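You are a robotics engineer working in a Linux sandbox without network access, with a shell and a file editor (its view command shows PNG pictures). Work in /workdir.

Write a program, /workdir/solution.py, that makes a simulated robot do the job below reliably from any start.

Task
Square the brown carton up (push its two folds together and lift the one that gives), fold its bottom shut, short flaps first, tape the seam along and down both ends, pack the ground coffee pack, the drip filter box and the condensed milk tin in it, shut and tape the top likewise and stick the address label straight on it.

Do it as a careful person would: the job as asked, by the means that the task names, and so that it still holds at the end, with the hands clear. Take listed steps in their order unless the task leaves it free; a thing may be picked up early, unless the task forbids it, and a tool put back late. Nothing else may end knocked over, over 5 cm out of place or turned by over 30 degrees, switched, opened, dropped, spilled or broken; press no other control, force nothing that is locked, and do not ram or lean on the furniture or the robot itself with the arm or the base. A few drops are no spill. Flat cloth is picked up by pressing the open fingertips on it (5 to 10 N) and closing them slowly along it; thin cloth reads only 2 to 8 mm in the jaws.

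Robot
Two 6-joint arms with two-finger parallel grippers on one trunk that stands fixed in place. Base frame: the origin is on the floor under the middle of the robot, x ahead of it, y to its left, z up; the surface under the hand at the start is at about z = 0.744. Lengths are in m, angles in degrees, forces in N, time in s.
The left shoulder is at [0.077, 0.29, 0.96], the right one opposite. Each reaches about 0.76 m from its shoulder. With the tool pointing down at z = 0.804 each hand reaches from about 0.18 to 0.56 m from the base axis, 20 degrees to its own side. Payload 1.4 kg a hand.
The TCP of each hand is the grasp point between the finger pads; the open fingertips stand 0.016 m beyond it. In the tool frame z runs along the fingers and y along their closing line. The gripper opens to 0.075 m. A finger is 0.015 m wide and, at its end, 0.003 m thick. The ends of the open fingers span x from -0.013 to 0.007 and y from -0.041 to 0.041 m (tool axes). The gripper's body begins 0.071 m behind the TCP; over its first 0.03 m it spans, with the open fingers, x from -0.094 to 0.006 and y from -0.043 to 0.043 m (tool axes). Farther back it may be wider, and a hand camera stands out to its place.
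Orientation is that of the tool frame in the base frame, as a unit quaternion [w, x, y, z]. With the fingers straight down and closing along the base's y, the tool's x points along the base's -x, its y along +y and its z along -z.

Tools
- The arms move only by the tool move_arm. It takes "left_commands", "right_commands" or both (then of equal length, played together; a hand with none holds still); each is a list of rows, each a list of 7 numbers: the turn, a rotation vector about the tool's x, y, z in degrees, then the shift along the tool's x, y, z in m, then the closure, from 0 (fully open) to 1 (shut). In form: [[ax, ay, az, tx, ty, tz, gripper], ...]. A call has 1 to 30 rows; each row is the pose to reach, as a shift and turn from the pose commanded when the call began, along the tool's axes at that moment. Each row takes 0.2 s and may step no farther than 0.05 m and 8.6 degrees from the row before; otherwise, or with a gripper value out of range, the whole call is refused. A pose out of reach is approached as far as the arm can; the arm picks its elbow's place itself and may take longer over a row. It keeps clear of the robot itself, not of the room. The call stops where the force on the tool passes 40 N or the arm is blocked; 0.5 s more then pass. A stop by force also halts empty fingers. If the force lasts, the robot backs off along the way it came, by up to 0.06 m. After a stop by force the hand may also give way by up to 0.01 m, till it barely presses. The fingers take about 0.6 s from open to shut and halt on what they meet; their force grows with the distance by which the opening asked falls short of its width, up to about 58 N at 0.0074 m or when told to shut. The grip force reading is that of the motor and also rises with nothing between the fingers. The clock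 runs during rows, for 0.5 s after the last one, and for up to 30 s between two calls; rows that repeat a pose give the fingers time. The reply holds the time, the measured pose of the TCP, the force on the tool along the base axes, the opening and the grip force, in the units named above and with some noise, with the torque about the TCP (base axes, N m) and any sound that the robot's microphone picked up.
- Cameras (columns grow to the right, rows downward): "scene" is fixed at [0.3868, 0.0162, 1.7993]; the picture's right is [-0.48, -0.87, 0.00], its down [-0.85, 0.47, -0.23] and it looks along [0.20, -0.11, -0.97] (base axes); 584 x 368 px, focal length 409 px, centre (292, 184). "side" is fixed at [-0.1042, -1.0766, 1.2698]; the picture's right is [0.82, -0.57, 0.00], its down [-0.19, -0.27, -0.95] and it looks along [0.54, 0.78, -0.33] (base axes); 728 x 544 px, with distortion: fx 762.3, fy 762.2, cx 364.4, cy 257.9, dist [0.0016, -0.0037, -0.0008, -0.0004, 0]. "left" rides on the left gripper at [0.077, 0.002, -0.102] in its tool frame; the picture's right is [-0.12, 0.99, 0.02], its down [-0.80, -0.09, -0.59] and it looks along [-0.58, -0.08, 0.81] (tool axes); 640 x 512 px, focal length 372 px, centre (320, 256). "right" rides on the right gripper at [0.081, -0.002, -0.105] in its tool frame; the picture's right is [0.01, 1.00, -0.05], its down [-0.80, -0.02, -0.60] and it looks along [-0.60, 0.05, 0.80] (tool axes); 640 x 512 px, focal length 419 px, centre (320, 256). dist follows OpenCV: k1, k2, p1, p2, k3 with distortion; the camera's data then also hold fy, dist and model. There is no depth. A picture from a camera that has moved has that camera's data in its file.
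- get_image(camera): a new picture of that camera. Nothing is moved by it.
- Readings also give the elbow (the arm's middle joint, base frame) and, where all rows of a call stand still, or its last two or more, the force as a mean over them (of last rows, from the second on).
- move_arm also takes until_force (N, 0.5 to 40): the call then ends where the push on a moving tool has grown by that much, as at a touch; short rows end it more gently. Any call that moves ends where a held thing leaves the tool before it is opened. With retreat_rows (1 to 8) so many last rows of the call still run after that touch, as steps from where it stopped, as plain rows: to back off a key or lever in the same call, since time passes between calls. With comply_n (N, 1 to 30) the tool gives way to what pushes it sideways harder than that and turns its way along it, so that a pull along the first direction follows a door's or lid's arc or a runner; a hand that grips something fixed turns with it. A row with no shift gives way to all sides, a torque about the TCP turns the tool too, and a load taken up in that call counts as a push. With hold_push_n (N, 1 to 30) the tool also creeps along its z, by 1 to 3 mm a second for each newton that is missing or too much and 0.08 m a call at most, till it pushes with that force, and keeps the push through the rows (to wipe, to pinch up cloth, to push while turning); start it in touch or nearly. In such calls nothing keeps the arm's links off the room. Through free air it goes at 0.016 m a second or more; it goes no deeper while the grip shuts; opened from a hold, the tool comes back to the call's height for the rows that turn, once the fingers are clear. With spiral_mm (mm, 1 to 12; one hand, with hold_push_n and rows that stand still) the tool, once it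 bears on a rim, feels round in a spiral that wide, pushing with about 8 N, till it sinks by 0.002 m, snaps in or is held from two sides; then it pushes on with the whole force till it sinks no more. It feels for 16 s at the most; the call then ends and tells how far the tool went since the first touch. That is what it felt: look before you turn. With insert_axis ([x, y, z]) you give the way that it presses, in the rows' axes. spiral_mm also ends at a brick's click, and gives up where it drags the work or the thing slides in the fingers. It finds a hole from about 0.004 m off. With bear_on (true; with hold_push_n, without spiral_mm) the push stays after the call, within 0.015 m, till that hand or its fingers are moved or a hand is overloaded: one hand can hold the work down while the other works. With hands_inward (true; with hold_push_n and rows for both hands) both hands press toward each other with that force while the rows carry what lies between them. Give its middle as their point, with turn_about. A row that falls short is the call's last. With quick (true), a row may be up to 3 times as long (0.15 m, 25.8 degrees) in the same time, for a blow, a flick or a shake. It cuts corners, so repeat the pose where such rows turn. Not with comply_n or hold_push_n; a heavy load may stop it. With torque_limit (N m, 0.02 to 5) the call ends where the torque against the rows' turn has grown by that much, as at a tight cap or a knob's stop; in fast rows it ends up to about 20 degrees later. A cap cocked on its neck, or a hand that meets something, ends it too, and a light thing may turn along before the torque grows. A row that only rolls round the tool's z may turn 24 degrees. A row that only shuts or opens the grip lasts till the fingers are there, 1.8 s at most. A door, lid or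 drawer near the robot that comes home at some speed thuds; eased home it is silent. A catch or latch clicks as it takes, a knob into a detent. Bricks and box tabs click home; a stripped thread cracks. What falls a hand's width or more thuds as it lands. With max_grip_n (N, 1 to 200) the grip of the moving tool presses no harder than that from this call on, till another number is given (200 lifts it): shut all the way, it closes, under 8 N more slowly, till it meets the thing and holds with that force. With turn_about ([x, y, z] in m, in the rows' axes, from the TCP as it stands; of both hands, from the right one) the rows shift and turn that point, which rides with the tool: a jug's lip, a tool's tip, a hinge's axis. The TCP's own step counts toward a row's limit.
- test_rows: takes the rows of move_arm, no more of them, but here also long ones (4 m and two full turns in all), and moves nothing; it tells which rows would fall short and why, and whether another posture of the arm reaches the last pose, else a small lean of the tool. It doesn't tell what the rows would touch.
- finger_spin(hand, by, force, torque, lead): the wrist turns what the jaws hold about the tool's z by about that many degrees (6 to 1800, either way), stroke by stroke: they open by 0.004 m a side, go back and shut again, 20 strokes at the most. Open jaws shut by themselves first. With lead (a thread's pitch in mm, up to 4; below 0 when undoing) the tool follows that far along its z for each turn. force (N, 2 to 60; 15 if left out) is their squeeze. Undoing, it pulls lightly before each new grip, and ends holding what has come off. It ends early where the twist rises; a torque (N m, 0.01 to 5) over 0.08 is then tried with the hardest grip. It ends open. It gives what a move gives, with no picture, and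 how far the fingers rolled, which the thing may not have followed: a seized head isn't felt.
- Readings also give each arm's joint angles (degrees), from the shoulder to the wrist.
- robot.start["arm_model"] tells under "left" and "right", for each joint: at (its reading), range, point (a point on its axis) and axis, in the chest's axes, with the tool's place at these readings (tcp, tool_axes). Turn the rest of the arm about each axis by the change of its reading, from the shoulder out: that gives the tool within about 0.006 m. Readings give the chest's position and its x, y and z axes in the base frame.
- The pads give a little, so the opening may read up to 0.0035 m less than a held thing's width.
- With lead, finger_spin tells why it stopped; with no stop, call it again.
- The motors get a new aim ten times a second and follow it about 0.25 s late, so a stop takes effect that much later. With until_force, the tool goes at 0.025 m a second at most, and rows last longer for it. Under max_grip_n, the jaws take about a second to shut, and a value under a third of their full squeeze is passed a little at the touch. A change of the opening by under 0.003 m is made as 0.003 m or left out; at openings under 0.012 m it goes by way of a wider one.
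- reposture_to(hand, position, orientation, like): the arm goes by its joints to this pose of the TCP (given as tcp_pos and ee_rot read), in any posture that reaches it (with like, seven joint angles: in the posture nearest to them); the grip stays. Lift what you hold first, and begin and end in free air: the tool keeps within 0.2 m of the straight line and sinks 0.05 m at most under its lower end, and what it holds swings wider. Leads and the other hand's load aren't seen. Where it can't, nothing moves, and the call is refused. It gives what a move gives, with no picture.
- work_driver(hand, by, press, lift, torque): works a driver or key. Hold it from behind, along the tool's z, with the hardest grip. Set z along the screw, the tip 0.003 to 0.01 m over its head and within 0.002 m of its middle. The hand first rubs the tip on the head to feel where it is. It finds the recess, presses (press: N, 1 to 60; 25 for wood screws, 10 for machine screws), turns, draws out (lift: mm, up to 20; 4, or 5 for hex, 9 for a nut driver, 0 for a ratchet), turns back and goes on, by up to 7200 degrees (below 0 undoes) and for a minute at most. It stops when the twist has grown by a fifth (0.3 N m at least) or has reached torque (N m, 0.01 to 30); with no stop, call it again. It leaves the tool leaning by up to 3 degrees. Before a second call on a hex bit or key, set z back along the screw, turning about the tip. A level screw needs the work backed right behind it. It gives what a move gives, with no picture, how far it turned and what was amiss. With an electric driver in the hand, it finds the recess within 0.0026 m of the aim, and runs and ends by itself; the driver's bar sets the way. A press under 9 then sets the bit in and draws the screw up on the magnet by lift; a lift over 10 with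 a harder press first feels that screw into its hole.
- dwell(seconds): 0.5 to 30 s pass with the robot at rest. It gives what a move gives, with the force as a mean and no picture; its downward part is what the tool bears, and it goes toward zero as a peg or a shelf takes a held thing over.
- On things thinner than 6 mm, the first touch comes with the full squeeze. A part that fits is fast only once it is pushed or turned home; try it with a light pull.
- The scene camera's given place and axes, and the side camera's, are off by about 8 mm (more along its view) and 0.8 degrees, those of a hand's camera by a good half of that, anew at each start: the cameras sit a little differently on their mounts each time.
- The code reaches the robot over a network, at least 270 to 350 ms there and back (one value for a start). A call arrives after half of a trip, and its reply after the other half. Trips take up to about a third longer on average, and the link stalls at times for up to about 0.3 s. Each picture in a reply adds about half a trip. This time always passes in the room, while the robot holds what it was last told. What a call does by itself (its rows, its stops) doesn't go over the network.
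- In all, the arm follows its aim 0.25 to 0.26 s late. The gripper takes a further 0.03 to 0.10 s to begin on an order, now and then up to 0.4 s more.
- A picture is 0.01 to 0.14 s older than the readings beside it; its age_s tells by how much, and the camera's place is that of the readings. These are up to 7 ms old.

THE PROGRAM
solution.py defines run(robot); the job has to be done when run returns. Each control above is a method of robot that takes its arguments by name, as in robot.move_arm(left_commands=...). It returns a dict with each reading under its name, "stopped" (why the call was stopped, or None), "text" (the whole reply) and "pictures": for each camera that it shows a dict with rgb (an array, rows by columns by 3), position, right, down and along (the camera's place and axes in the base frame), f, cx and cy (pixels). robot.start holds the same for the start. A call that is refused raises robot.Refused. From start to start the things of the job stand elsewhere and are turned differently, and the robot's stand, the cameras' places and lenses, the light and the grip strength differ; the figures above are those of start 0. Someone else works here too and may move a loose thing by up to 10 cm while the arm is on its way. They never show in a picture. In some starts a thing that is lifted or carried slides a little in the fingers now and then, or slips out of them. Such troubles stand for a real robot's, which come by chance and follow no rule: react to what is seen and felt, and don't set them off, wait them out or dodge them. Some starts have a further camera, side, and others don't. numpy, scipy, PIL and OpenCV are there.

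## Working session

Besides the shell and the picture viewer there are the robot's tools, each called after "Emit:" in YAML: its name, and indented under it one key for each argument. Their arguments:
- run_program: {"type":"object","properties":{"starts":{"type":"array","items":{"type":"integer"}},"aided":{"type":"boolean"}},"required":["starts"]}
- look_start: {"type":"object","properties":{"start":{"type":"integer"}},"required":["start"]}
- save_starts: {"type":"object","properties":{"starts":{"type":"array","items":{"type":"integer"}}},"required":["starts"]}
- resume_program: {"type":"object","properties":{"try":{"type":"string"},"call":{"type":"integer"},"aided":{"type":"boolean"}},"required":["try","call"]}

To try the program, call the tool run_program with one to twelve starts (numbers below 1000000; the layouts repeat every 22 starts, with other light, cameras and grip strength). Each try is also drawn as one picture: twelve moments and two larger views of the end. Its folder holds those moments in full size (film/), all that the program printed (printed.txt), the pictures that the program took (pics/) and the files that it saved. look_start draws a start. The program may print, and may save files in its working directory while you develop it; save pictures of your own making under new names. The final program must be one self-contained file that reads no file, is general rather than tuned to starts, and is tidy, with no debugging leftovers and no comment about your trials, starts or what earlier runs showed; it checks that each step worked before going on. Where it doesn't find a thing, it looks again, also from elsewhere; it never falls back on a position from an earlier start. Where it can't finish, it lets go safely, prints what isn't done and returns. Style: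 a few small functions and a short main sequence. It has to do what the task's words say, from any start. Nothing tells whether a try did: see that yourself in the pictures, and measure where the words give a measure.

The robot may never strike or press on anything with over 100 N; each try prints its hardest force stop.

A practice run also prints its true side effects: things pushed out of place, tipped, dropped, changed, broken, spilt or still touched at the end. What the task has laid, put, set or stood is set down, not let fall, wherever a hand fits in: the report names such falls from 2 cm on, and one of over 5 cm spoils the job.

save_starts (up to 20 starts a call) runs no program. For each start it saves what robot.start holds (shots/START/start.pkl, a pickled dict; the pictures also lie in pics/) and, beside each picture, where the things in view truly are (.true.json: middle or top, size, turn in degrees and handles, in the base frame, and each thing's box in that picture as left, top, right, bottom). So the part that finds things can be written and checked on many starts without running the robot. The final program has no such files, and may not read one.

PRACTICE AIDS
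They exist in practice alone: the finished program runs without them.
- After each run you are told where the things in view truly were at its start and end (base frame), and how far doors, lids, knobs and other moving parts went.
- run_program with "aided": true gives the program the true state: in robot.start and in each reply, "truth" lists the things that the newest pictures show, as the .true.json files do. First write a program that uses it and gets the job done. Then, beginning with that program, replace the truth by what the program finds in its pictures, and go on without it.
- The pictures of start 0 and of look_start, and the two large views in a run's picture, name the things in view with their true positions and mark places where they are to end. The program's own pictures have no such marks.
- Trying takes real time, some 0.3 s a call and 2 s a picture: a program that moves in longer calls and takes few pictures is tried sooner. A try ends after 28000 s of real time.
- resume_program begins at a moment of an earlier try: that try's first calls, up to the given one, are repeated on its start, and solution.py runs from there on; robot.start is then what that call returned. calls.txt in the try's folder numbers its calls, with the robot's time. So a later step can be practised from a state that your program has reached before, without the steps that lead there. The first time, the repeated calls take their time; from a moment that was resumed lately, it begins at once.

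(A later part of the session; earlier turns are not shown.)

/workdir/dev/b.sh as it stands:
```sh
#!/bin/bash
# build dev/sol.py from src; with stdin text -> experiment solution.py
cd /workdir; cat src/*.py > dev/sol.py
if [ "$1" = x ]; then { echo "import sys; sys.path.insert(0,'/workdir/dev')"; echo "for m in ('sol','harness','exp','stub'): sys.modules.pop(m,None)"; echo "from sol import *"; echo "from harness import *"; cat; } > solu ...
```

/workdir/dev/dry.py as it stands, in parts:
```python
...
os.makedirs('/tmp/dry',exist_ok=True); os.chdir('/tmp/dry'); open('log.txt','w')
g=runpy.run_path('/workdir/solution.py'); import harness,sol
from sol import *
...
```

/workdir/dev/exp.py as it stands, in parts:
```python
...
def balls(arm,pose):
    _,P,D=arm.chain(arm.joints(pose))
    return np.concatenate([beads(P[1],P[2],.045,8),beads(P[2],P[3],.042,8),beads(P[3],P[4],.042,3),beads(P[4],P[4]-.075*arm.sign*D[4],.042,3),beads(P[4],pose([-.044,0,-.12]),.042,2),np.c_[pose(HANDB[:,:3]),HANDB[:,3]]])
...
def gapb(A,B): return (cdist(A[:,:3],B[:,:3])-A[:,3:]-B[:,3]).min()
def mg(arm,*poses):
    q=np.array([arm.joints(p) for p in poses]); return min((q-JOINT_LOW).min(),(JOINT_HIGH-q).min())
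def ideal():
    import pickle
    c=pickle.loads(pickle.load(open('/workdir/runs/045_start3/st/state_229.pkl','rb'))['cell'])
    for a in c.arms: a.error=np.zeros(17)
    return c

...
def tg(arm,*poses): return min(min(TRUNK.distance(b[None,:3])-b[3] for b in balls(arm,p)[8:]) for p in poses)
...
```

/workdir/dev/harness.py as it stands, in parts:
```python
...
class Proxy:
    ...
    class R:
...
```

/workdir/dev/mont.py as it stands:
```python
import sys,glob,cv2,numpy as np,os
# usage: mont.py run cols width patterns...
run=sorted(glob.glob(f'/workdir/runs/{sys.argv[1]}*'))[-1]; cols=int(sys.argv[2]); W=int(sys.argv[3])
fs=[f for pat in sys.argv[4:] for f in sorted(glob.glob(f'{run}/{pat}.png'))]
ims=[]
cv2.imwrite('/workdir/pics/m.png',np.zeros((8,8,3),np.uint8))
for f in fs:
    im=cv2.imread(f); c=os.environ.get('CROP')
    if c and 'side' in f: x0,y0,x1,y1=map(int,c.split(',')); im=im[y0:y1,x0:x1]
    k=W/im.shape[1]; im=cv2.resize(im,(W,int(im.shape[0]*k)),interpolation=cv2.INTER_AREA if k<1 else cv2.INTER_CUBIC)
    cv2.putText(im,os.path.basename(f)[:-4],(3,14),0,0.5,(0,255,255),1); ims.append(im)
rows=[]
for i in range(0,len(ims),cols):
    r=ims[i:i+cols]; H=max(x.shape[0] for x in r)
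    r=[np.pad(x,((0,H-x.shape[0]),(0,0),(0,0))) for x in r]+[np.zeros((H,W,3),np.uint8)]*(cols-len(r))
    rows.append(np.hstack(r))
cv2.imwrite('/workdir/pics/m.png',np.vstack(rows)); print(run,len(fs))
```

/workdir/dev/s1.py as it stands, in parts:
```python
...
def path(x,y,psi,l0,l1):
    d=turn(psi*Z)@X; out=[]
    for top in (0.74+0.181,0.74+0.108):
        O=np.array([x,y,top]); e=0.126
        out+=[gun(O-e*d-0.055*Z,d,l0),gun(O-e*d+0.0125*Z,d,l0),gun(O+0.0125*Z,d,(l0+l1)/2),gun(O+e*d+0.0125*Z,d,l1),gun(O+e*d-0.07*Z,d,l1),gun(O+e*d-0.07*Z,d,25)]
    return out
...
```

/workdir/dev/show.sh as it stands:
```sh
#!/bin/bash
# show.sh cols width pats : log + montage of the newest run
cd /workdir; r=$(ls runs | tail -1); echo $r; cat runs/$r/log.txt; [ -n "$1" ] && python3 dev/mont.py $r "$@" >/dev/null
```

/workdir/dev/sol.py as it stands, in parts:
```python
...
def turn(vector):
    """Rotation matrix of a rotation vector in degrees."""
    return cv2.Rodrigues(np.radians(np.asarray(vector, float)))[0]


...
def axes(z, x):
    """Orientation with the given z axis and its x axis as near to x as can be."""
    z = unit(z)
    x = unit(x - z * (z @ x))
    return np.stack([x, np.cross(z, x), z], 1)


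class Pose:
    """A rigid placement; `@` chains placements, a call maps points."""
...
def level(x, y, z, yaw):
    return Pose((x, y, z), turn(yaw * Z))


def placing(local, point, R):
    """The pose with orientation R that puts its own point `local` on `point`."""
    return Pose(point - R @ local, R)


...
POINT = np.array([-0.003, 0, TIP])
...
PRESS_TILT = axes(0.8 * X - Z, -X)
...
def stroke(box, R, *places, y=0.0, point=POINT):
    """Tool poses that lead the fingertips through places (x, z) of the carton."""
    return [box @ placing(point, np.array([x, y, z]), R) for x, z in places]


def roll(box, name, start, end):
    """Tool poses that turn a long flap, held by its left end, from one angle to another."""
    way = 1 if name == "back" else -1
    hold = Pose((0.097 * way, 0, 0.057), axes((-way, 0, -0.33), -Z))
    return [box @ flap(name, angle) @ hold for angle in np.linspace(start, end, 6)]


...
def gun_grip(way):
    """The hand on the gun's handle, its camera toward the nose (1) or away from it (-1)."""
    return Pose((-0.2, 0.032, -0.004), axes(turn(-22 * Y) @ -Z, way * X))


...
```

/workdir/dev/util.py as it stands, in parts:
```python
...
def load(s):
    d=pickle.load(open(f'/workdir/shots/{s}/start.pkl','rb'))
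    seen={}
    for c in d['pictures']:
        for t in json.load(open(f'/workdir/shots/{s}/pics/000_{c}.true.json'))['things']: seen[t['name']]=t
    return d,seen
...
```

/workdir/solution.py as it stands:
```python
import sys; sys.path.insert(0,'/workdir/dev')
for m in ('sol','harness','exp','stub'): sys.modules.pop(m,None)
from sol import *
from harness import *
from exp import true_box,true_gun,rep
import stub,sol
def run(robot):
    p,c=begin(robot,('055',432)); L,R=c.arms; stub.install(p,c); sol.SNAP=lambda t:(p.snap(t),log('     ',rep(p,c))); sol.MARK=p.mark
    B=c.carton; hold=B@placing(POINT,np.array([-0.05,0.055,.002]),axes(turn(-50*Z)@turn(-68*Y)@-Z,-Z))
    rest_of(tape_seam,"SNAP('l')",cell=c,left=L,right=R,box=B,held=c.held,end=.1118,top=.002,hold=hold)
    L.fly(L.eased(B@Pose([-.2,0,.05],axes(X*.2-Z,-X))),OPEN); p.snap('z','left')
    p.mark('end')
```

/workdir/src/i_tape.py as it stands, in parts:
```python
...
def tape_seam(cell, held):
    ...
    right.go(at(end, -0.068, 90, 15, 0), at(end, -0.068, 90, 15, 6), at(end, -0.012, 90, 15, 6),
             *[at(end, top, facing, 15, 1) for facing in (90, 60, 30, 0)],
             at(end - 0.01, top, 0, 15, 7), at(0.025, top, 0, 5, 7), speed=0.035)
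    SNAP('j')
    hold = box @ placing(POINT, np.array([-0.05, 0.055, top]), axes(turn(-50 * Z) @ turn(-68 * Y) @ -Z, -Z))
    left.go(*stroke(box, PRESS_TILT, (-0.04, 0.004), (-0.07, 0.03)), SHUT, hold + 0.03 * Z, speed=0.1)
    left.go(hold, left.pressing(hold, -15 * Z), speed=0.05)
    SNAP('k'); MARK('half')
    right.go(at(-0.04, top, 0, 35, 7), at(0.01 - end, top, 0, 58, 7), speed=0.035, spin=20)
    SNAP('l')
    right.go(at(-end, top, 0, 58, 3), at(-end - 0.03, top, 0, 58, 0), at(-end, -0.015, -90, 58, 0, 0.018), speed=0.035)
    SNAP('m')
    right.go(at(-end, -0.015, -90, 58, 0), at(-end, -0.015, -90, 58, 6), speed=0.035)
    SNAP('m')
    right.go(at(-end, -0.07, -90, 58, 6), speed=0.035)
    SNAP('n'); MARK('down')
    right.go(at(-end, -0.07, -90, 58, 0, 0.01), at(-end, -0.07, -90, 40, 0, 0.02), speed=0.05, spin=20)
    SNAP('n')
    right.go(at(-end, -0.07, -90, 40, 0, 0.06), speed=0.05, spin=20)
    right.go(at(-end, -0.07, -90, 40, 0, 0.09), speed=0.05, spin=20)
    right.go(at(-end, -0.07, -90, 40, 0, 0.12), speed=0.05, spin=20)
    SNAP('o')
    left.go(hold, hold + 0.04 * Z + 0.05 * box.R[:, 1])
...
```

Emit:
resume_program:
  try: "055_start3"
  call: 432
  aided: true

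```text
start 3: the program ran to its end; ended at 1002 s after 17 calls; force stops 0; side effects: parcel phin broken; parcel gun is still touched; picture: runs/056_start3/film.png
truly, at the start (base frame, m): brown carton middle [0.365, -0.091, 0.751], turned -83.0 degrees; ground coffee pack middle [0.311, 0.262, 0.77], turned -73.0 degrees; brown carton inside top [0.32, -0.096, 0.827], turned -83.0 degrees; drip filter box middle [0.309, 0.133, 0.784], turned -24.0 degrees; condensed milk tin middle [0.382, 0.287, 0.777], turned -39.0 degrees; address label middle [0.615, 0.224, 0.824], turned -56.0 degrees; brown carton left bottom flap middle [0.276, -0.066, 0.757], turned to 0.0 degrees (shut 90.0, open 0.0); brown carton front bottom flap middle [0.276, -0.102, 0.751], turned to 0.0 degrees (shut 90.0, open 0.0); brown carton left wall middle [0.36, -0.056, 0.757], turned to 2.0 degrees (shut 90.0, open 0.0); brown carton left top flap middle [0.445, -0.046, 0.757], turned to 0.0 degrees (shut 90.0, open 0.0); brown carton back bottom flap middle [0.295, -0.251, 0.76], turned to 0.0 degrees (shut 90.0, open 0.0); brown carton front top flap middle [0.453, -0.08, 0.751], turned to 0.0 degrees (shut 90.0, open 0.0); brown carton back wall middle [0.383, -0.24, 0.76], turned to 178.0 degrees (shut 90.0, open 0.0); brown carton right bottom flap middle [0.303, -0.285, 0.753], turned to -0.0 degrees (shut 90.0, open 0.0); brown carton right wall middle [0.387, -0.275, 0.753], turned to 2.0 degrees (shut 90.0, open 0.0); brown carton back top flap middle [0.471, -0.229, 0.76], turned to 0.0 degrees (shut 90.0, open 0.0)
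truly, at the end (base frame, m): brown carton middle [0.505, -0.216, 0.801], turned -49.0 degrees; condensed milk tin middle [0.41, 0.296, 0.777], turned -39.0 degrees; address label middle [0.615, 0.224, 0.824], turned -56.0 degrees; red tape gun middle [0.49, -0.326, 1.105], turned -48.0 degrees; brown carton left wall middle [0.374, -0.182, 0.801], turned to 89.9 degrees (shut 90.0, open 0.0); brown carton left top flap middle [0.399, -0.21, 0.848], turned to 89.8 degrees (shut 90.0, open 0.0); brown carton front top flap middle [0.476, -0.241, 0.853], turned to 88.6 degrees (shut 90.0, open 0.0); brown carton back top flap middle [0.417, -0.292, 0.852], turned to 90.1 degrees (shut 90.0, open 0.0); brown carton back wall middle [0.388, -0.316, 0.801], turned to 90.1 degrees (shut 90.0, open 0.0); brown carton back bottom flap middle [0.417, -0.292, 0.751], turned to 90.0 degrees (shut 90.0, open 0.0); brown carton right top flap middle [0.495, -0.322, 0.848], turned to 89.8 degrees (shut 90.0, open 0.0); brown carton right wall middle [0.519, -0.351, 0.801], turned to 89.9 degrees (shut 90.0, open 0.0)
truly, parts that move: brown carton left bottom flap turns from 90 (shut) to 0 (open) degrees: 0 at the start, 0 to 0 on the way, 0 at the end; brown carton front bottom flap turns from 90 (shut) to 0 (open) degrees: 0 at the start, 0 to 0 on the way, 0 at the end; brown carton left wall turns from 90 (shut) to 0 (open) degrees: 2 at the start, 2 to 90 on the way, 89.9 at the end; brown carton left top flap turns from 90 (shut) to 0 (open) degrees: 0 at the start, 0 to 90 on the way, 89.8 at the end; brown carton back bottom flap turns from 90 (shut) to 0 (open) degrees: 0 at the start, 0 to 90 on the way, 90 at the end; brown carton front top flap turns from 90 (shut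) to 0 (open) degrees: 0 at the start, 0 to 88.6 on the way, 88.6 at the end; brown carton back wall turns from 90 (shut) to 0 (open) degrees: 178 at the start, 90 to 178 on the way, 90.1 at the end; brown carton right bottom flap turns from 90 (shut) to 0 (open) degrees: -0 at the start, -0 to 89.7 on the way, 89.7 at the end
```

```bash
cd /workdir && CROP=130,40,620,450 dev/show.sh 3 450 '*_[g-o]_side' '*left'
```

```text
056_start3
#433 r 265,6,971 d=1,-1,3/2 F=0,0,-1 g=22
   m [487,-196,801 yaw -56 tilt 90] btf=90 ftf=89 ltf=90 rtf=90
      roller -136,-2,-6 axis 0,-57,0 lean 60 gun err -7,-2,4
#435 r 277,-13,970 d=-2,16,2/7 F=-6,5,-2 g=22 heard: rip
   m [487,-196,801 yaw -56 tilt 90] btf=90 ftf=89 ltf=90 rtf=90
      roller -113,-4,-7 axis -1,-57,0 lean 60 gun err -10,-2,3
#437 r 280,-21,928 d=0,9,15/7 F=-8,9,9 g=22
   n [505,-216,801 yaw -49 tilt 90] btf=90 ftf=89 ltf=90 rtf=90
      roller -81,-13,-11 axis -1,-57,4 lean 73 gun err -9,-2,5
MARK down 438
#439 r 293,-32,960 d=2,-1,7/2 F=1,4,-5 g=22
   n [505,-216,801 yaw -49 tilt 90] btf=90 ftf=89 ltf=90 rtf=90
      roller -138,4,-61 axis 0,-57,-1 lean 41 gun err -9,-3,4
#441 r 268,2,958 d=0,0,5/1 F=1,-4,-4 g=22 heard: snap
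#442 r 252,27,958 d=1,-1,5/1 F=0,-3,-4 g=22
#443 r 236,52,958 d=2,0,5/1 F=2,-4,-4 g=22
   o [505,-216,801 yaw -49 tilt 90] btf=90 ftf=89 ltf=90 rtf=90
      roller -240,2,-64 axis 0,-57,0 lean 41 gun err -5,-4,4
#445 l 492,-123,898 d=3,1,3/1 F=-7,4,1 g=0
#446 l 242,294,1088 d=1,-1,-1/0 F=0,-1,2 g=0
#447 r 475,-306,1146 d=2,-4,11/3 F=-4,2,-8 g=22
#448 l 315,-74,899 d=2,-1,-1/1 F=-3,4,-2 g=75
   z [505,-216,801 yaw -49 tilt 90] btf=90 ftf=89 ltf=90 rtf=90
MARK end 449
```

View /workdir/pics/m.png

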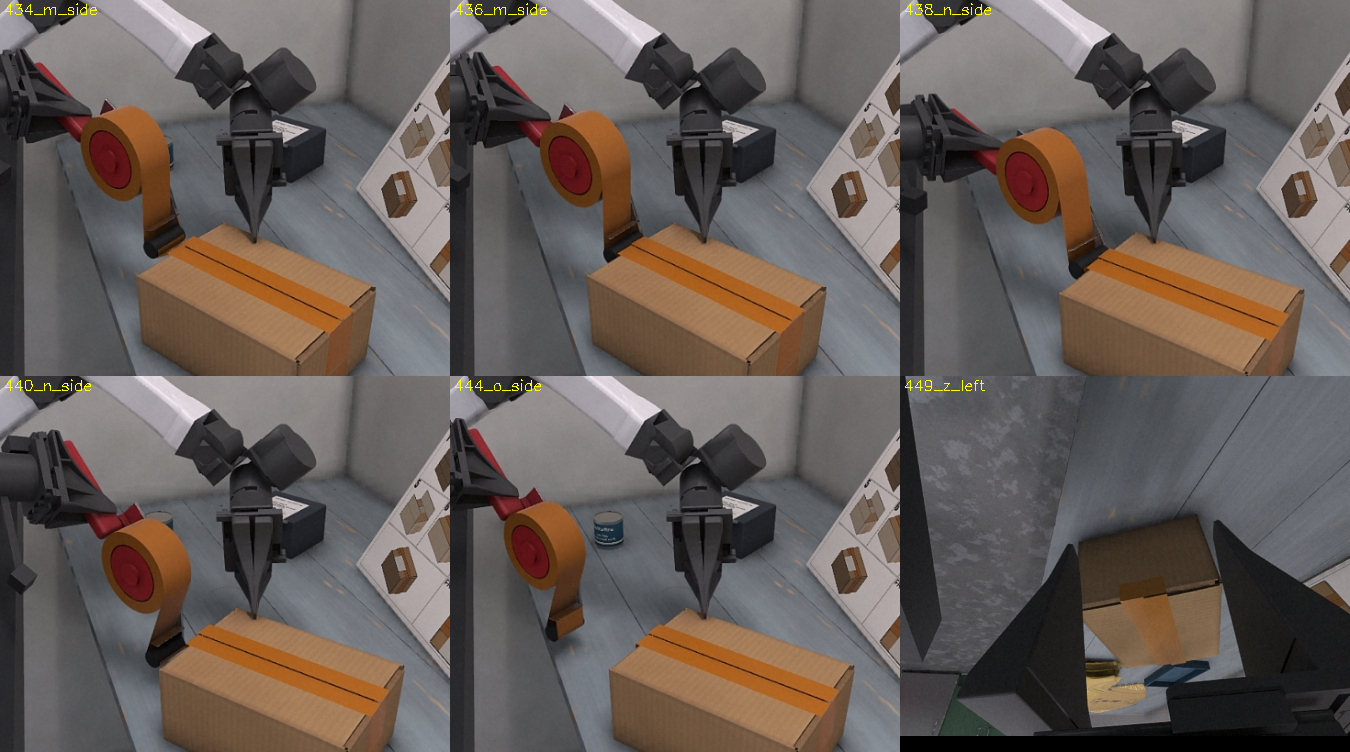

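```bash
cd /workdir; ls runs/00[3-7]*/*right*.png | head -30 | tr '\n' ' '; python3 - <<'E'
import cv2,numpy as np
o=[]
for f,x,y in (('056_start3/434_m_side',315,290),('056_start3/438_n_side',340,310),('056_start3/444_o_side',258,295),('055_start3/426_j_side',405,335)):
    im=cv2.imread(f'/workdir/runs/{f}.png')[y-45:y+45,x-45:x+45]; o.append(cv2.convertScaleAbs(cv2.resize(im,None,fx=4,fy=4,interpolation=cv2.INTER_CUBIC),alpha=1.6))
cv2.imwrite('pics/m.png',np.hstack(o))
E
```

```text
runs/004_start0/003_a_right.png runs/004_start0/007_b_right.png runs/004_start0/009_c_right.png runs/004_start0/011_d_right.png runs/004_start0/013_e_right.png runs/004_start0/016_f_right.png runs/005_start10/002_a_right.png runs/005_start10/005_b_right.png runs/005_start10/009_c_right.png runs/005_start10/012_d_right.png runs/006_start16/009_b_right.png runs/007_start3/011_b_right.png runs/007_start3/018_c_right.png 
```

View /workdir/pics/m.png

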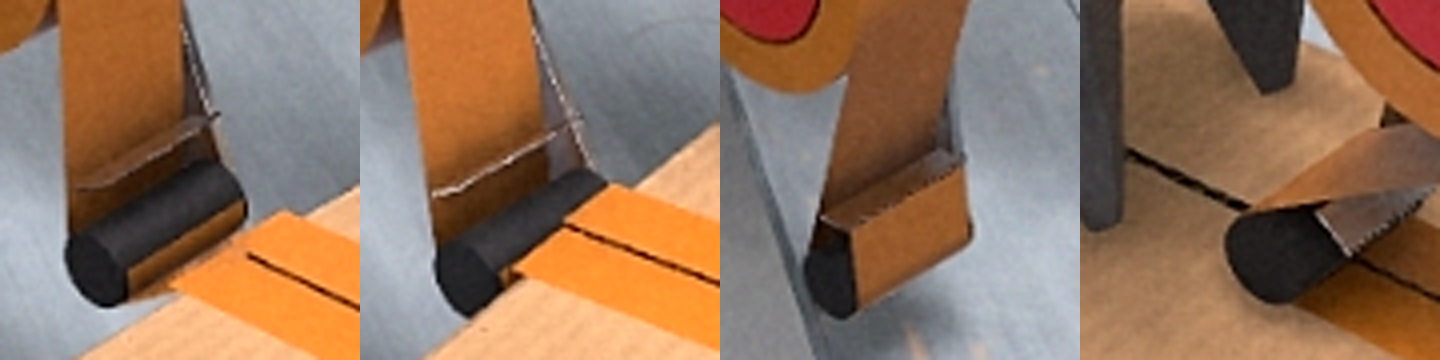

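```bash
cd /workdir && python3 - <<'E'
s=open('/workdir/src/i_tape.py').read()
s=s.replace("-0.015, -90, 58","-0.028, -90, 52").replace("-0.07, -90, 58","-0.07, -90, 52").replace("top, 0, 58","top, 0, 52").replace("(6.3,","(5.6,").replace("-90, 52, 6","-90, 52, 5")
open('/workdir/src/i_tape.py','w').write(s)
s=open('/workdir/solution.py').read()
s=s.replace("    B=c.carton;","    R.load=(5.6,R.load[1]); B=c.carton;").replace("[-.2,0,.05],axes(X*.2-Z,-X)","[-.23,0,.02],axes(X*.35-Z,-X)")
open('/workdir/solution.py','w').write(s)
E
dev/b.sh; python3 dev/dry.py | grep -v TRUNK
```

```text
dry ok 449
```

Emit:
resume_program:
  try: "055_start3"
  call: 432
  aided: true

```text
start 3: the program ran to its end; ended at 1001 s after 17 calls; force stops 0; side effects: parcel phin broken; parcel gun is still touched; picture: runs/057_start3/film.png
truly, at the start (base frame, m): brown carton middle [0.365, -0.091, 0.751], turned -83.0 degrees; ground coffee pack middle [0.311, 0.262, 0.77], turned -73.0 degrees; brown carton inside top [0.32, -0.096, 0.827], turned -83.0 degrees; drip filter box middle [0.309, 0.133, 0.784], turned -24.0 degrees; condensed milk tin middle [0.382, 0.287, 0.777], turned -39.0 degrees; address label middle [0.615, 0.224, 0.824], turned -56.0 degrees; brown carton left bottom flap middle [0.276, -0.066, 0.757], turned to 0.0 degrees (shut 90.0, open 0.0); brown carton front bottom flap middle [0.276, -0.102, 0.751], turned to 0.0 degrees (shut 90.0, open 0.0); brown carton left wall middle [0.36, -0.056, 0.757], turned to 2.0 degrees (shut 90.0, open 0.0); brown carton left top flap middle [0.445, -0.046, 0.757], turned to 0.0 degrees (shut 90.0, open 0.0); brown carton back bottom flap middle [0.295, -0.251, 0.76], turned to 0.0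 degrees (shut 90.0, open 0.0); brown carton front top flap middle [0.453, -0.08, 0.751], turned to 0.0 degrees (shut 90.0, open 0.0); brown carton back wall middle [0.383, -0.24, 0.76], turned to 178.0 degrees (shut 90.0, open 0.0); brown carton right bottom flap middle [0.303, -0.285, 0.753], turned to -0.0 degrees (shut 90.0, open 0.0); brown carton right wall middle [0.387, -0.275, 0.753], turned to 2.0 degrees (shut 90.0, open 0.0); brown carton back top flap middle [0.471, -0.229, 0.76], turned to 0.0 degrees (shut 90.0, open 0.0)
truly, at the end (base frame, m): brown carton middle [0.487, -0.196, 0.801], turned -56.0 degrees; condensed milk tin middle [0.41, 0.296, 0.777], turned -39.0 degrees; address label middle [0.615, 0.224, 0.824], turned -56.0 degrees; red tape gun middle [0.488, -0.327, 1.101], turned -50.0 degrees; brown carton left wall middle [0.36, -0.147, 0.801], turned to 89.9 degrees (shut 90.0, open 0.0); brown carton left top flap middle [0.382, -0.179, 0.848], turned to 89.8 degrees (shut 90.0, open 0.0); brown carton back top flap middle [0.391, -0.261, 0.852], turned to 90.1 degrees (shut 90.0, open 0.0); brown carton front top flap middle [0.455, -0.218, 0.853], turned to 88.6 degrees (shut 90.0, open 0.0); brown carton back wall middle [0.36, -0.283, 0.801], turned to 90.1 degrees (shut 90.0, open 0.0); brown carton back bottom flap middle [0.391, -0.261, 0.751], turned to 90.0 degrees (shut 90.0, open 0.0); brown carton right top flap middle [0.465, -0.3, 0.848], turned to 89.8 degrees (shut 90.0, open 0.0); brown carton right wall middle [0.486, -0.332, 0.801], turned to 89.9 degrees (shut 90.0, open 0.0)
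truly, parts that move: brown carton left bottom flap turns from 90 (shut) to 0 (open) degrees: 0 at the start, 0 to 0 on the way, 0 at the end; brown carton front bottom flap turns from 90 (shut) to 0 (open) degrees: 0 at the start, 0 to 0 on the way, 0 at the end; brown carton left wall turns from 90 (shut) to 0 (open) degrees: 2 at the start, 2 to 89.9 on the way, 89.9 at the end; brown carton left top flap turns from 90 (shut) to 0 (open) degrees: 0 at the start, 0 to 89.9 on the way, 89.8 at the end; brown carton back bottom flap turns from 90 (shut) to 0 (open) degrees: 0 at the start, 0 to 90 on the way, 90 at the end; brown carton front top flap turns from 90 (shut) to 0 (open) degrees: 0 at the start, 0 to 88.6 on the way, 88.6 at the end; brown carton back wall turns from 90 (shut) to 0 (open) degrees: 178 at the start, 90.1 to 178 on the way, 90.1 at the end; brown carton right bottom flap turns from 90 (shut) to 0 (open) degrees: -0 at the start, -0 to -0 on the way, -0 at the end
```

```bash
cd /workdir && CROP=130,140,620,450 dev/show.sh 3 450 '*_[g-o]_side' '*left'
```

```text
057_start3
#433 r 273,-6,972 d=0,-2,2/1 F=0,0,-1 g=22
   m [487,-196,801 yaw -56 tilt 90] btf=90 ftf=89 ltf=90 rtf=90
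      roller -137,-2,-23 axis 0,-57,0 lean 53 gun err -7,-2,5
#435 r 285,-24,971 d=-2,15,2/7 F=-6,5,0 g=22 heard: rip
   m [487,-196,801 yaw -56 tilt 90] btf=90 ftf=89 ltf=90 rtf=90
      roller -114,-3,-22 axis -1,-57,0 lean 54 gun err -10,-2,4
#437 r 285,-23,933 d=-2,17,6/7 F=-5,5,0 g=22 heard: rip, snap, rip
   n [487,-196,801 yaw -56 tilt 90] btf=90 ftf=89 ltf=90 rtf=90
      roller -115,0,-60 axis 0,-57,0 lean 54 gun err -9,-2,4
MARK down 438
#439 r 292,-32,958 d=2,-1,5/1 F=1,4,-5 g=22
   n [487,-196,801 yaw -56 tilt 90] btf=90 ftf=89 ltf=90 rtf=90
      roller -140,3,-64 axis 0,-57,-1 lean 41 gun err -9,-4,2
#441 r 268,2,957 d=0,0,4/1 F=1,-4,-4 g=22
#442 r 252,28,957 d=0,1,3/1 F=0,-3,-4 g=22 heard: snap
#443 r 235,52,956 d=1,0,3/1 F=2,-4,-4 g=22
   o [487,-196,801 yaw -56 tilt 90] btf=90 ftf=89 ltf=90 rtf=90
      roller -242,2,-66 axis 0,-57,0 lean 41 gun err -5,-4,4
#445 l 492,-124,899 d=3,0,4/1 F=-7,4,1 g=0
#446 l 241,294,1088 d=0,0,-1/0 F=0,-1,2 g=0
#447 r 475,-307,1143 d=1,-5,8/3 F=-2,1,-8 g=22
#448 l 296,-48,870 d=0,0,0/0 F=-2,4,0 g=75
   z [487,-196,801 yaw -56 tilt 90] btf=90 ftf=89 ltf=90 rtf=90
MARK end 449
```

View /workdir/pics/m.png

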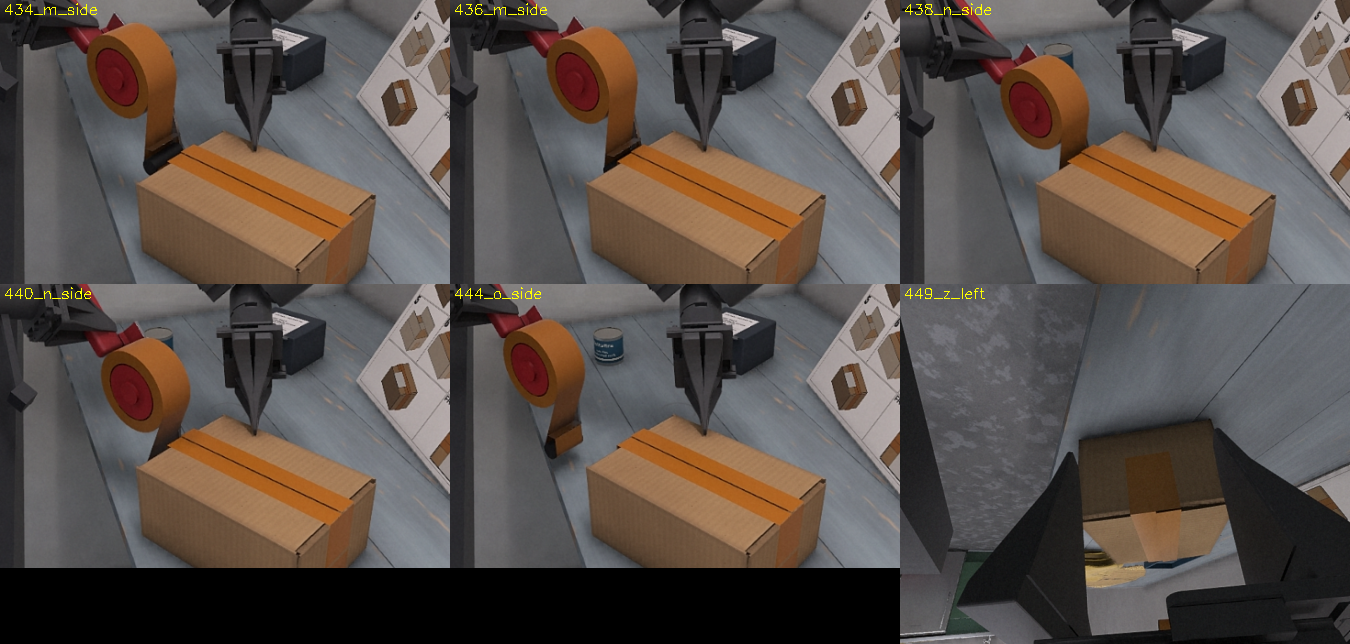

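```bash
cd /workdir/dev
cat > s9.py <<'E'
from exp import *
import sol
c=ideal(); L,R=c.arms
def ev(W,ln):
    box=level(W[0],W[1],.74+W[2],W[3]); H=gun_grip(1)
    at=lambda x,z,l:box@Pose([x,0,z],turn(-l*Y)@axes(-Y,-Z))@H
    PR=[at(.155,-.068,15),at(.124,.0,15),at(.025,.014,5),at(-.04,.014,35),at(-.14,.014,55),at(-.142,-.028,ln),at(-.124,-.07,ln),at(-.124,-.07,45),at(-.16,0,35)]
    hold=box@placing(POINT,np.array([-0.05,0.055,0]),axes(turn(-50*Z)@turn(-68*Y)@-Z,-Z))
    PL=[hold,*stroke(box,PRESS_TILT,(-.15,.06),(-.04,.08),(-.04,0)),sol.roll(box,'front',70,70)[0],sol.roll(box,'front',80,80)[0]@Pose(-.05*Z)]
    return mg(L,*PL),tg(L,*PL)*1000,mg(R,*PR),tg(R,*PR)*1000,min(gapb(balls(L,hold),balls(R,p)) for p in PR[2:])*1000
for d,xs,ys in ((.179,(.40,.43,.46),(-.15,-.19,-.23)),(.105,(.43,.46,.49),(-.22,-.25,-.28))):
  for x in xs:
    for y in ys:
        print(d,x,y,*[f"{yaw}:"+'/'.join(f'{v:.0f}' for v in ev((x,y,d,yaw),66)) for yaw in (-50,-55,-60,-66)])
E
python3 s9.py
```

```text
0.179 0.4 -0.15 -50:3/11/16/12/65 -55:6/27/15/12/35 -60:10/45/13/12/3 -66:15/69/11/17/-36
0.179 0.4 -0.19 -50:7/11/16/12/77 -55:9/27/15/12/54 -60:12/45/13/12/27 -66:17/69/12/17/-19
0.179 0.4 -0.23 -50:-4/11/16/12/84 -55:4/27/15/12/65 -60:3/45/14/12/41 -66:-5/69/12/17/-5
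0.179 0.43 -0.15 -50:7/39/20/13/56 -55:10/56/19/17/26 -60:14/74/17/24/-8 -66:-6/98/14/38/-50
0.179 0.43 -0.19 -50:11/39/21/13/68 -55:13/56/19/17/43 -60:16/74/17/24/12 -66:-10/98/15/38/-31
0.179 0.43 -0.23 -50:-10/39/21/13/77 -55:-10/56/19/17/55 -60:-10/74/18/24/26 -66:-15/98/16/38/-12
0.179 0.46 -0.15 -50:11/69/25/29/45 -55:14/86/22/38/15 -60:15/104/20/48/-27 -66:-20/128/17/54/-53
0.179 0.46 -0.19 -50:-5/69/25/29/58 -55:-5/86/23/38/34 -60:-6/104/21/48/-9 -66:-24/128/18/54/-31
0.179 0.46 -0.23 -50:-17/69/26/29/70 -55:-17/86/24/38/48 -60:-18/104/22/48/10 -66:-29/117/20/54/-13
0.105 0.43 -0.22 -50:-1/38/21/-44/81 -55:2/55/19/-32/62 -60:5/73/18/-24/34 -66:-7/97/16/-24/-17
0.105 0.43 -0.25 -50:3/38/15/-44/86 -55:6/55/20/-32/67 -60:9/73/18/-24/41 -66:-12/97/17/-24/-5
0.105 0.43 -0.28 -50:-13/38/9/-44/90 -55:-13/55/15/-32/73 -60:-13/73/19/-24/49 -66:-18/97/18/-24/5
0.105 0.46 -0.22 -50:4/68/19/-31/75 -55:7/85/24/-24/49 -60:10/103/22/-24/20 -66:-21/114/19/-7/-28
0.105 0.46 -0.25 -50:-10/68/14/-31/79 -55:-9/85/21/-24/55 -60:-10/103/23/-24/21 -66:-25/104/21/-7/-15
0.105 0.46 -0.28 -50:-20/68/8/-31/82 -55:-20/74/15/-24/64 -60:-20/76/22/-24/32 -66:-31/77/22/-7/-2
0.105 0.49 -0.22 -50:-7/98/17/-24/63 -55:-7/115/24/-23/38 -60:-16/120/26/-8/-3 -66:-35/110/23/13/-29
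0.105 0.49 -0.25 -50:-17/87/11/-24/70 -55:-17/89/18/-23/41 -60:-21/90/25/-9/11 -66:-40/91/24/11/-19
0.105 0.49 -0.28 -50:-28/64/6/-24/74 -55:-28/67/13/-23/50 -60:-28/69/20/-10/22 -66:-45/70/26/8/-9
```

```bash
cd /workdir; python3 - <<'E'
import cv2,numpy as np
o=[]
for f,x,y in (('057_start3/449_z_left',357,300),('056_start3/449_z_left',350,320),('057_start3/444_o_side',485,400)):
    im=cv2.imread(f'/workdir/runs/{f}.png')[y-75:y+75,x-55:x+55]; o.append(cv2.convertScaleAbs(cv2.resize(im,None,fx=4,fy=4,interpolation=cv2.INTER_CUBIC),alpha=2 if 'left' in f else 1.3))
cv2.imwrite('pics/m.png',np.hstack(o))
E
grep -h "heard" runs/04[234]*/log.txt | cut -c1-150
```

```text
#198 l 386,-21,927  F=-5,10,26 g=74 | r 469,-135,1085 d=7,-21,-12/8 F=4,-5,-4 g=22 heard: rip
#200 l 386,-21,927  F=-5,9,25 g=74 | r 464,-118,1137 d=2,-4,-5/2 F=-2,-1,-4 g=22 heard: rip
#202 l 386,-22,927  F=-5,9,26 g=74 | r 457,-123,1136 d=-5,4,-7/3 F=0,-1,-3 g=22 heard: rip
#204 l 386,-22,927  F=-4,9,25 g=74 | r 455,-124,1136 d=1,-5,-3/1 F=-2,-1,-3 g=22 heard: rip
#206 l 386,-22,927  F=-6,9,25 g=74 | r 429,-88,1136 d=-4,-1,-7/2 F=3,1,2 g=22 heard: rip, rip
#211 r 296,88,1104 d=-2,-1,-6/2 F=0,-5,-2 g=22 heard: snap, rip
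#224 r 247,156,1084 d=-5,4,-7/3 F=0,-6,-6 g=22 heard: snap
#211 r 370,-8,1125 d=0,3,7/2 F=0,0,2 g=22 heard: rip
#212 r 334,36,1110 d=0,-4,0/2 F=0,-3,-2 g=22 heard: rip
#214 r 272,125,1069 d=0,-1,-1/2 F=0,1,2 g=22 heard: snap, rip
#216 r 252,151,1065 d=1,-2,-1/2 F=1,-5,-1 g=22 heard: rip
```

View /workdir/pics/m.png

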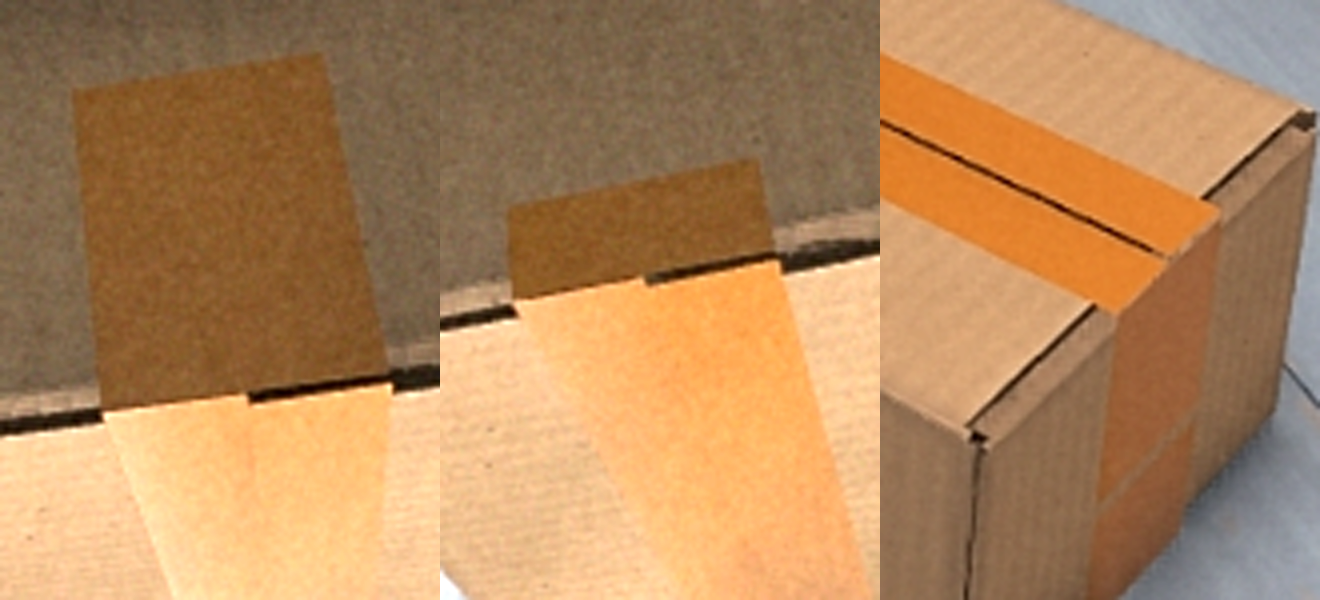

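```bash
cd /workdir; python3 - <<'E'
import cv2,pickle,glob
im=cv2.imread('runs/057_start3/film.png'); print(im.shape); h=im.shape[0]; cv2.imwrite('pics/m.png',im[int(h*.55):])
T=pickle.load(open('runs/057_start3/st/state_end.pkl','rb'))['T']; print(list(T)); print(T['address label'])
import sys; sys.path.insert(0,'dev')
from util import load
for s in range(22):
    d,T=load(s); t=T['address label']; print(s,t['centre'],t['yaw'],end=' | ')
E
ls pics | tr '\n' ' '
```

```text
(1000, 1280, 3)
['brown carton', 'ground coffee pack', 'brown carton inside', 'drip filter box', 'condensed milk tin', 'address label', 'brown carton left bottom flap', 'brown carton front bottom flap', 'brown carton left wall', 'brown carton left top flap', 'brown carton back bottom flap', 'brown carton front top flap', 'brown carton back wall', 'brown carton right bottom flap', 'brown carton right wall', 'brown carton back top flap', 'label feeder', 'brown carton right top flap', 'red tape gun', 'folded yellow t-shirt', 'leaflet']
{'name': 'address label', 'centre': [0.615, 0.224, 0.824], 'size': [0.076, 0.114, 0.0], 'yaw': -56.0, 'tilt': 0, 'foot_top_z': [0.823, 0.825]}
0 [0.696, -0.044, 0.819] -95.0 | 1 [0.682, 0.113, 0.816] -126.0 | 2 [0.594, 0.145, 0.81] -108.0 | 3 [0.615, 0.224, 0.824] -56.0 | 4 [0.578, 0.123, 0.817] -92.0 | 5 [0.707, -0.139, 0.823] -133.0 | 6 [0.583, 0.144, 0.817] -93.0 | 7 [0.677, 0.175, 0.821] -96.0 | 8 [0.608, 0.057, 0.816] -123.0 | 9 [0.629, 0.093, 0.811] -80.0 | 10 [0.564, 0.277, 0.811] -87.0 | 11 [0.68, 0.145, 0.808] -82.0 | 12 [0.653, -0.032, 0.812] -117.0 | 13 [0.618, -0.157, 0.811] -129.0 | 14 [0.71, 0.072, 0.808] -97.0 | 15 [0.677, 0.185, 0.82] -93.0 | 16 [0.669, 0.129, 0.81] -115.0 | 17 [0.639, 0.089, 0.811] -97.0 | 18 [0.674, 0.119, 0.806] -95.0 | 19 [0.634, 0.203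, 0.809] -118.0 | 20 [0.594, 0.256, 0.82] -80.0 | 21 [0.641, 0.156, 0.812] -86.0 | all_ortho.png all_scene.png all_side.png m.png 
```

View /workdir/pics/m.png

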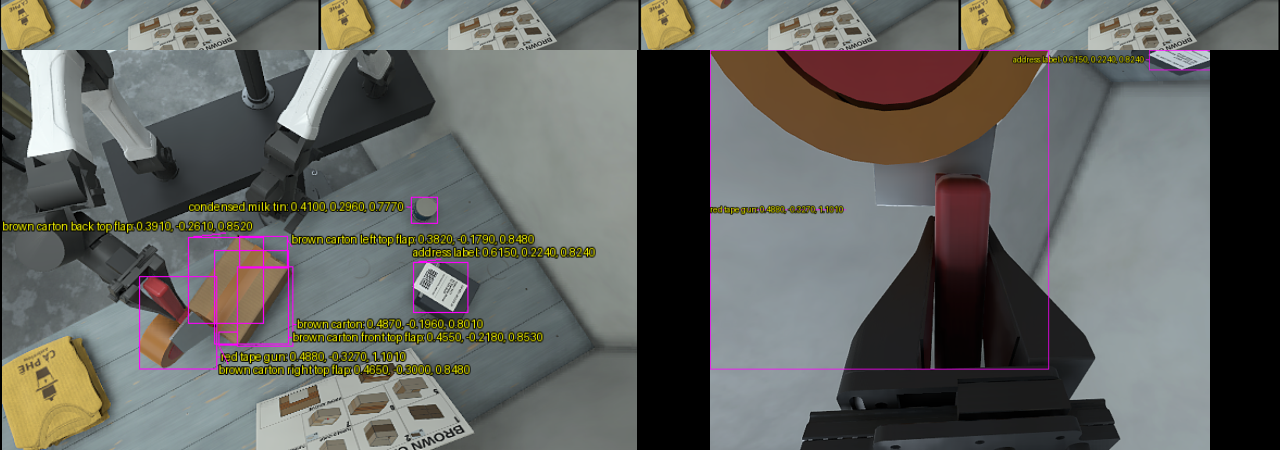

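```bash
cd /workdir; python3 - <<'E'
import cv2,glob,numpy as np
fs=sorted(glob.glob('runs/00[3-7]*/*_right.png')+glob.glob('runs/00[3-7]*/*_left.png'))
ims=[cv2.putText(cv2.resize(cv2.imread(f),(160,128)),f[5:8]+f.split('/')[-1][:7],(2,12),0,.4,(0,255,255)) for f in fs]
while len(ims)%8: ims.append(ims[0]*0)
cv2.imwrite('pics/m.png',np.vstack([np.hstack(ims[i:i+8]) for i in range(0,len(ims),8)]))
E
```

```text
(no output)
```

View /workdir/pics/m.png

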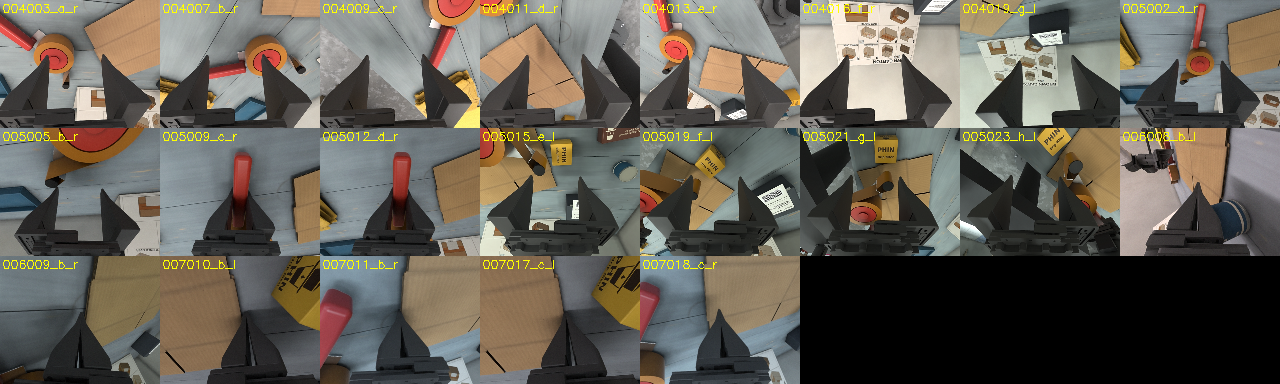

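```bash
cd /workdir; python3 - <<'E'
import cv2,glob,numpy as np
a=cv2.imread('runs/004_start0/016_f_right.png')[:270,110:470][::-1,::-1]; b=cv2.imread('runs/004_start0/019_g_left.png')[20:290,160:460][::-1,::-1]
cv2.imwrite('pics/m.png',cv2.resize(np.hstack([a,b]),None,fx=2,fy=2,interpolation=cv2.INTER_CUBIC))
E
```

```text
(no output)
```

View /workdir/pics/m.png

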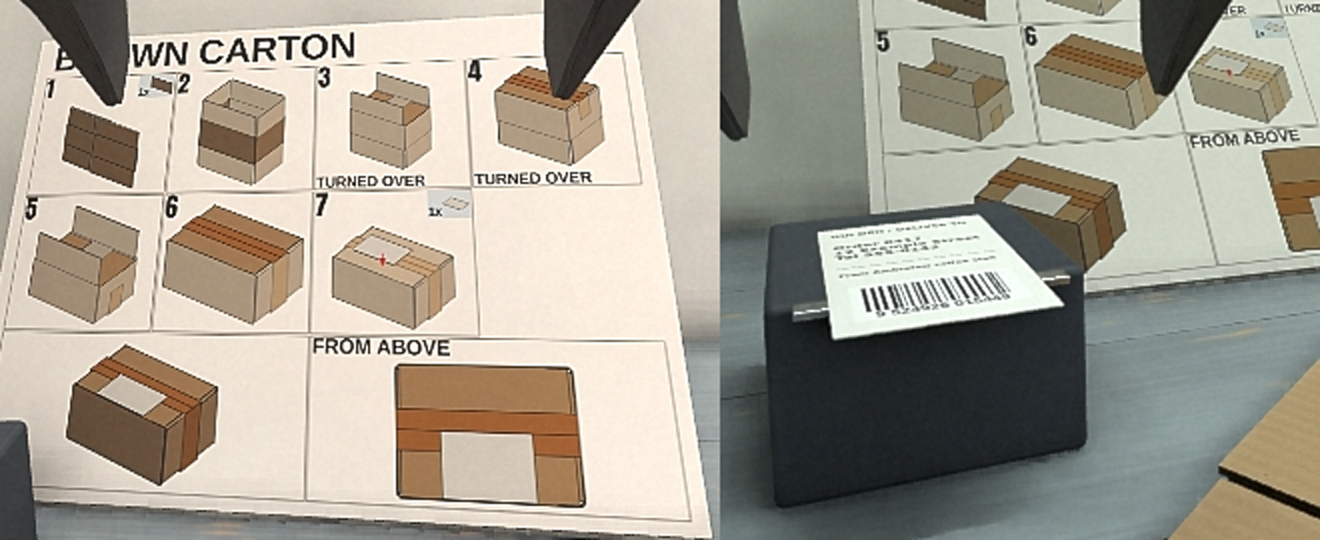

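```bash
cd /workdir/dev; python3 - <<'E'
from exp import *
from util import load
c=ideal(); L,R=c.arms
for s in range(22):
    d,T=load(s); t=T['address label']; F=level(*t['centre'],t['yaw'])
    print(s,*['  '+'/'.join(f"{mg(L,*[F@Pose([0,-.058-o,0],turn(-tl*X)@axes(Y,w*X)) for o in (0,.03)]):.0f}" for tl in (0,10,20,30)) for w in (1,-1)],end=' |' if s%3<2 else '\n')
B=level(.44,-.23,.847,-55)
for w in (1,-1):
    F=B@level(0,.03,0,-90)
    P=[F@Pose([0,-.058,0.02],turn(-tl*X)@axes(Y,w*X)) for tl in (10,20,30,40)]
    print([(round(mg(L,p)),round(tg(L,p)*1000)) for p in P])
E
```

```text
0   15/22/17/12   27/35/42/34 |1   7/24/40/45   -2/14/19/15 |2   -23/-6/13/33   -24/-8/12/30
3   -8/9/-5/-14   9/22/28/36 |4   -26/-8/13/17   -15/4/25/45 |5   27/31/28/13   27/27/25/24
6   -27/-9/11/20   -18/0/21/42 |7   -7/9/27/27   -4/12/30/35 |8   -9/7/26/38   -14/2/20/24
9   -8/12/10/4   6/28/41/47 |10   -38/-22/-0/23   -34/-16/5/28 |11   -4/12/17/13   7/24/42/48
12   3/18/29/29   5/19/31/32 |13   13/27/30/30   13/27/30/31 |14   4/19/23/21   11/26/36/39
15   -8/8/26/25   -4/12/31/37 |16   -3/13/31/38   -8/8/25/24 |17   -11/5/23/21   -4/13/31/41
18   -6/9/24/22   -0/16/33/39 |19   -7/11/31/46   -18/-1/19/16 |20   -29/-11/10/19   -19/-0/21/41
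21   -14/3/20/16   -4/13/33/45 |[(27, 113), (32, 124), (33, 130), (34, 139)]
[(26, 62), (28, 81), (28, 106), (29, 137)]
```

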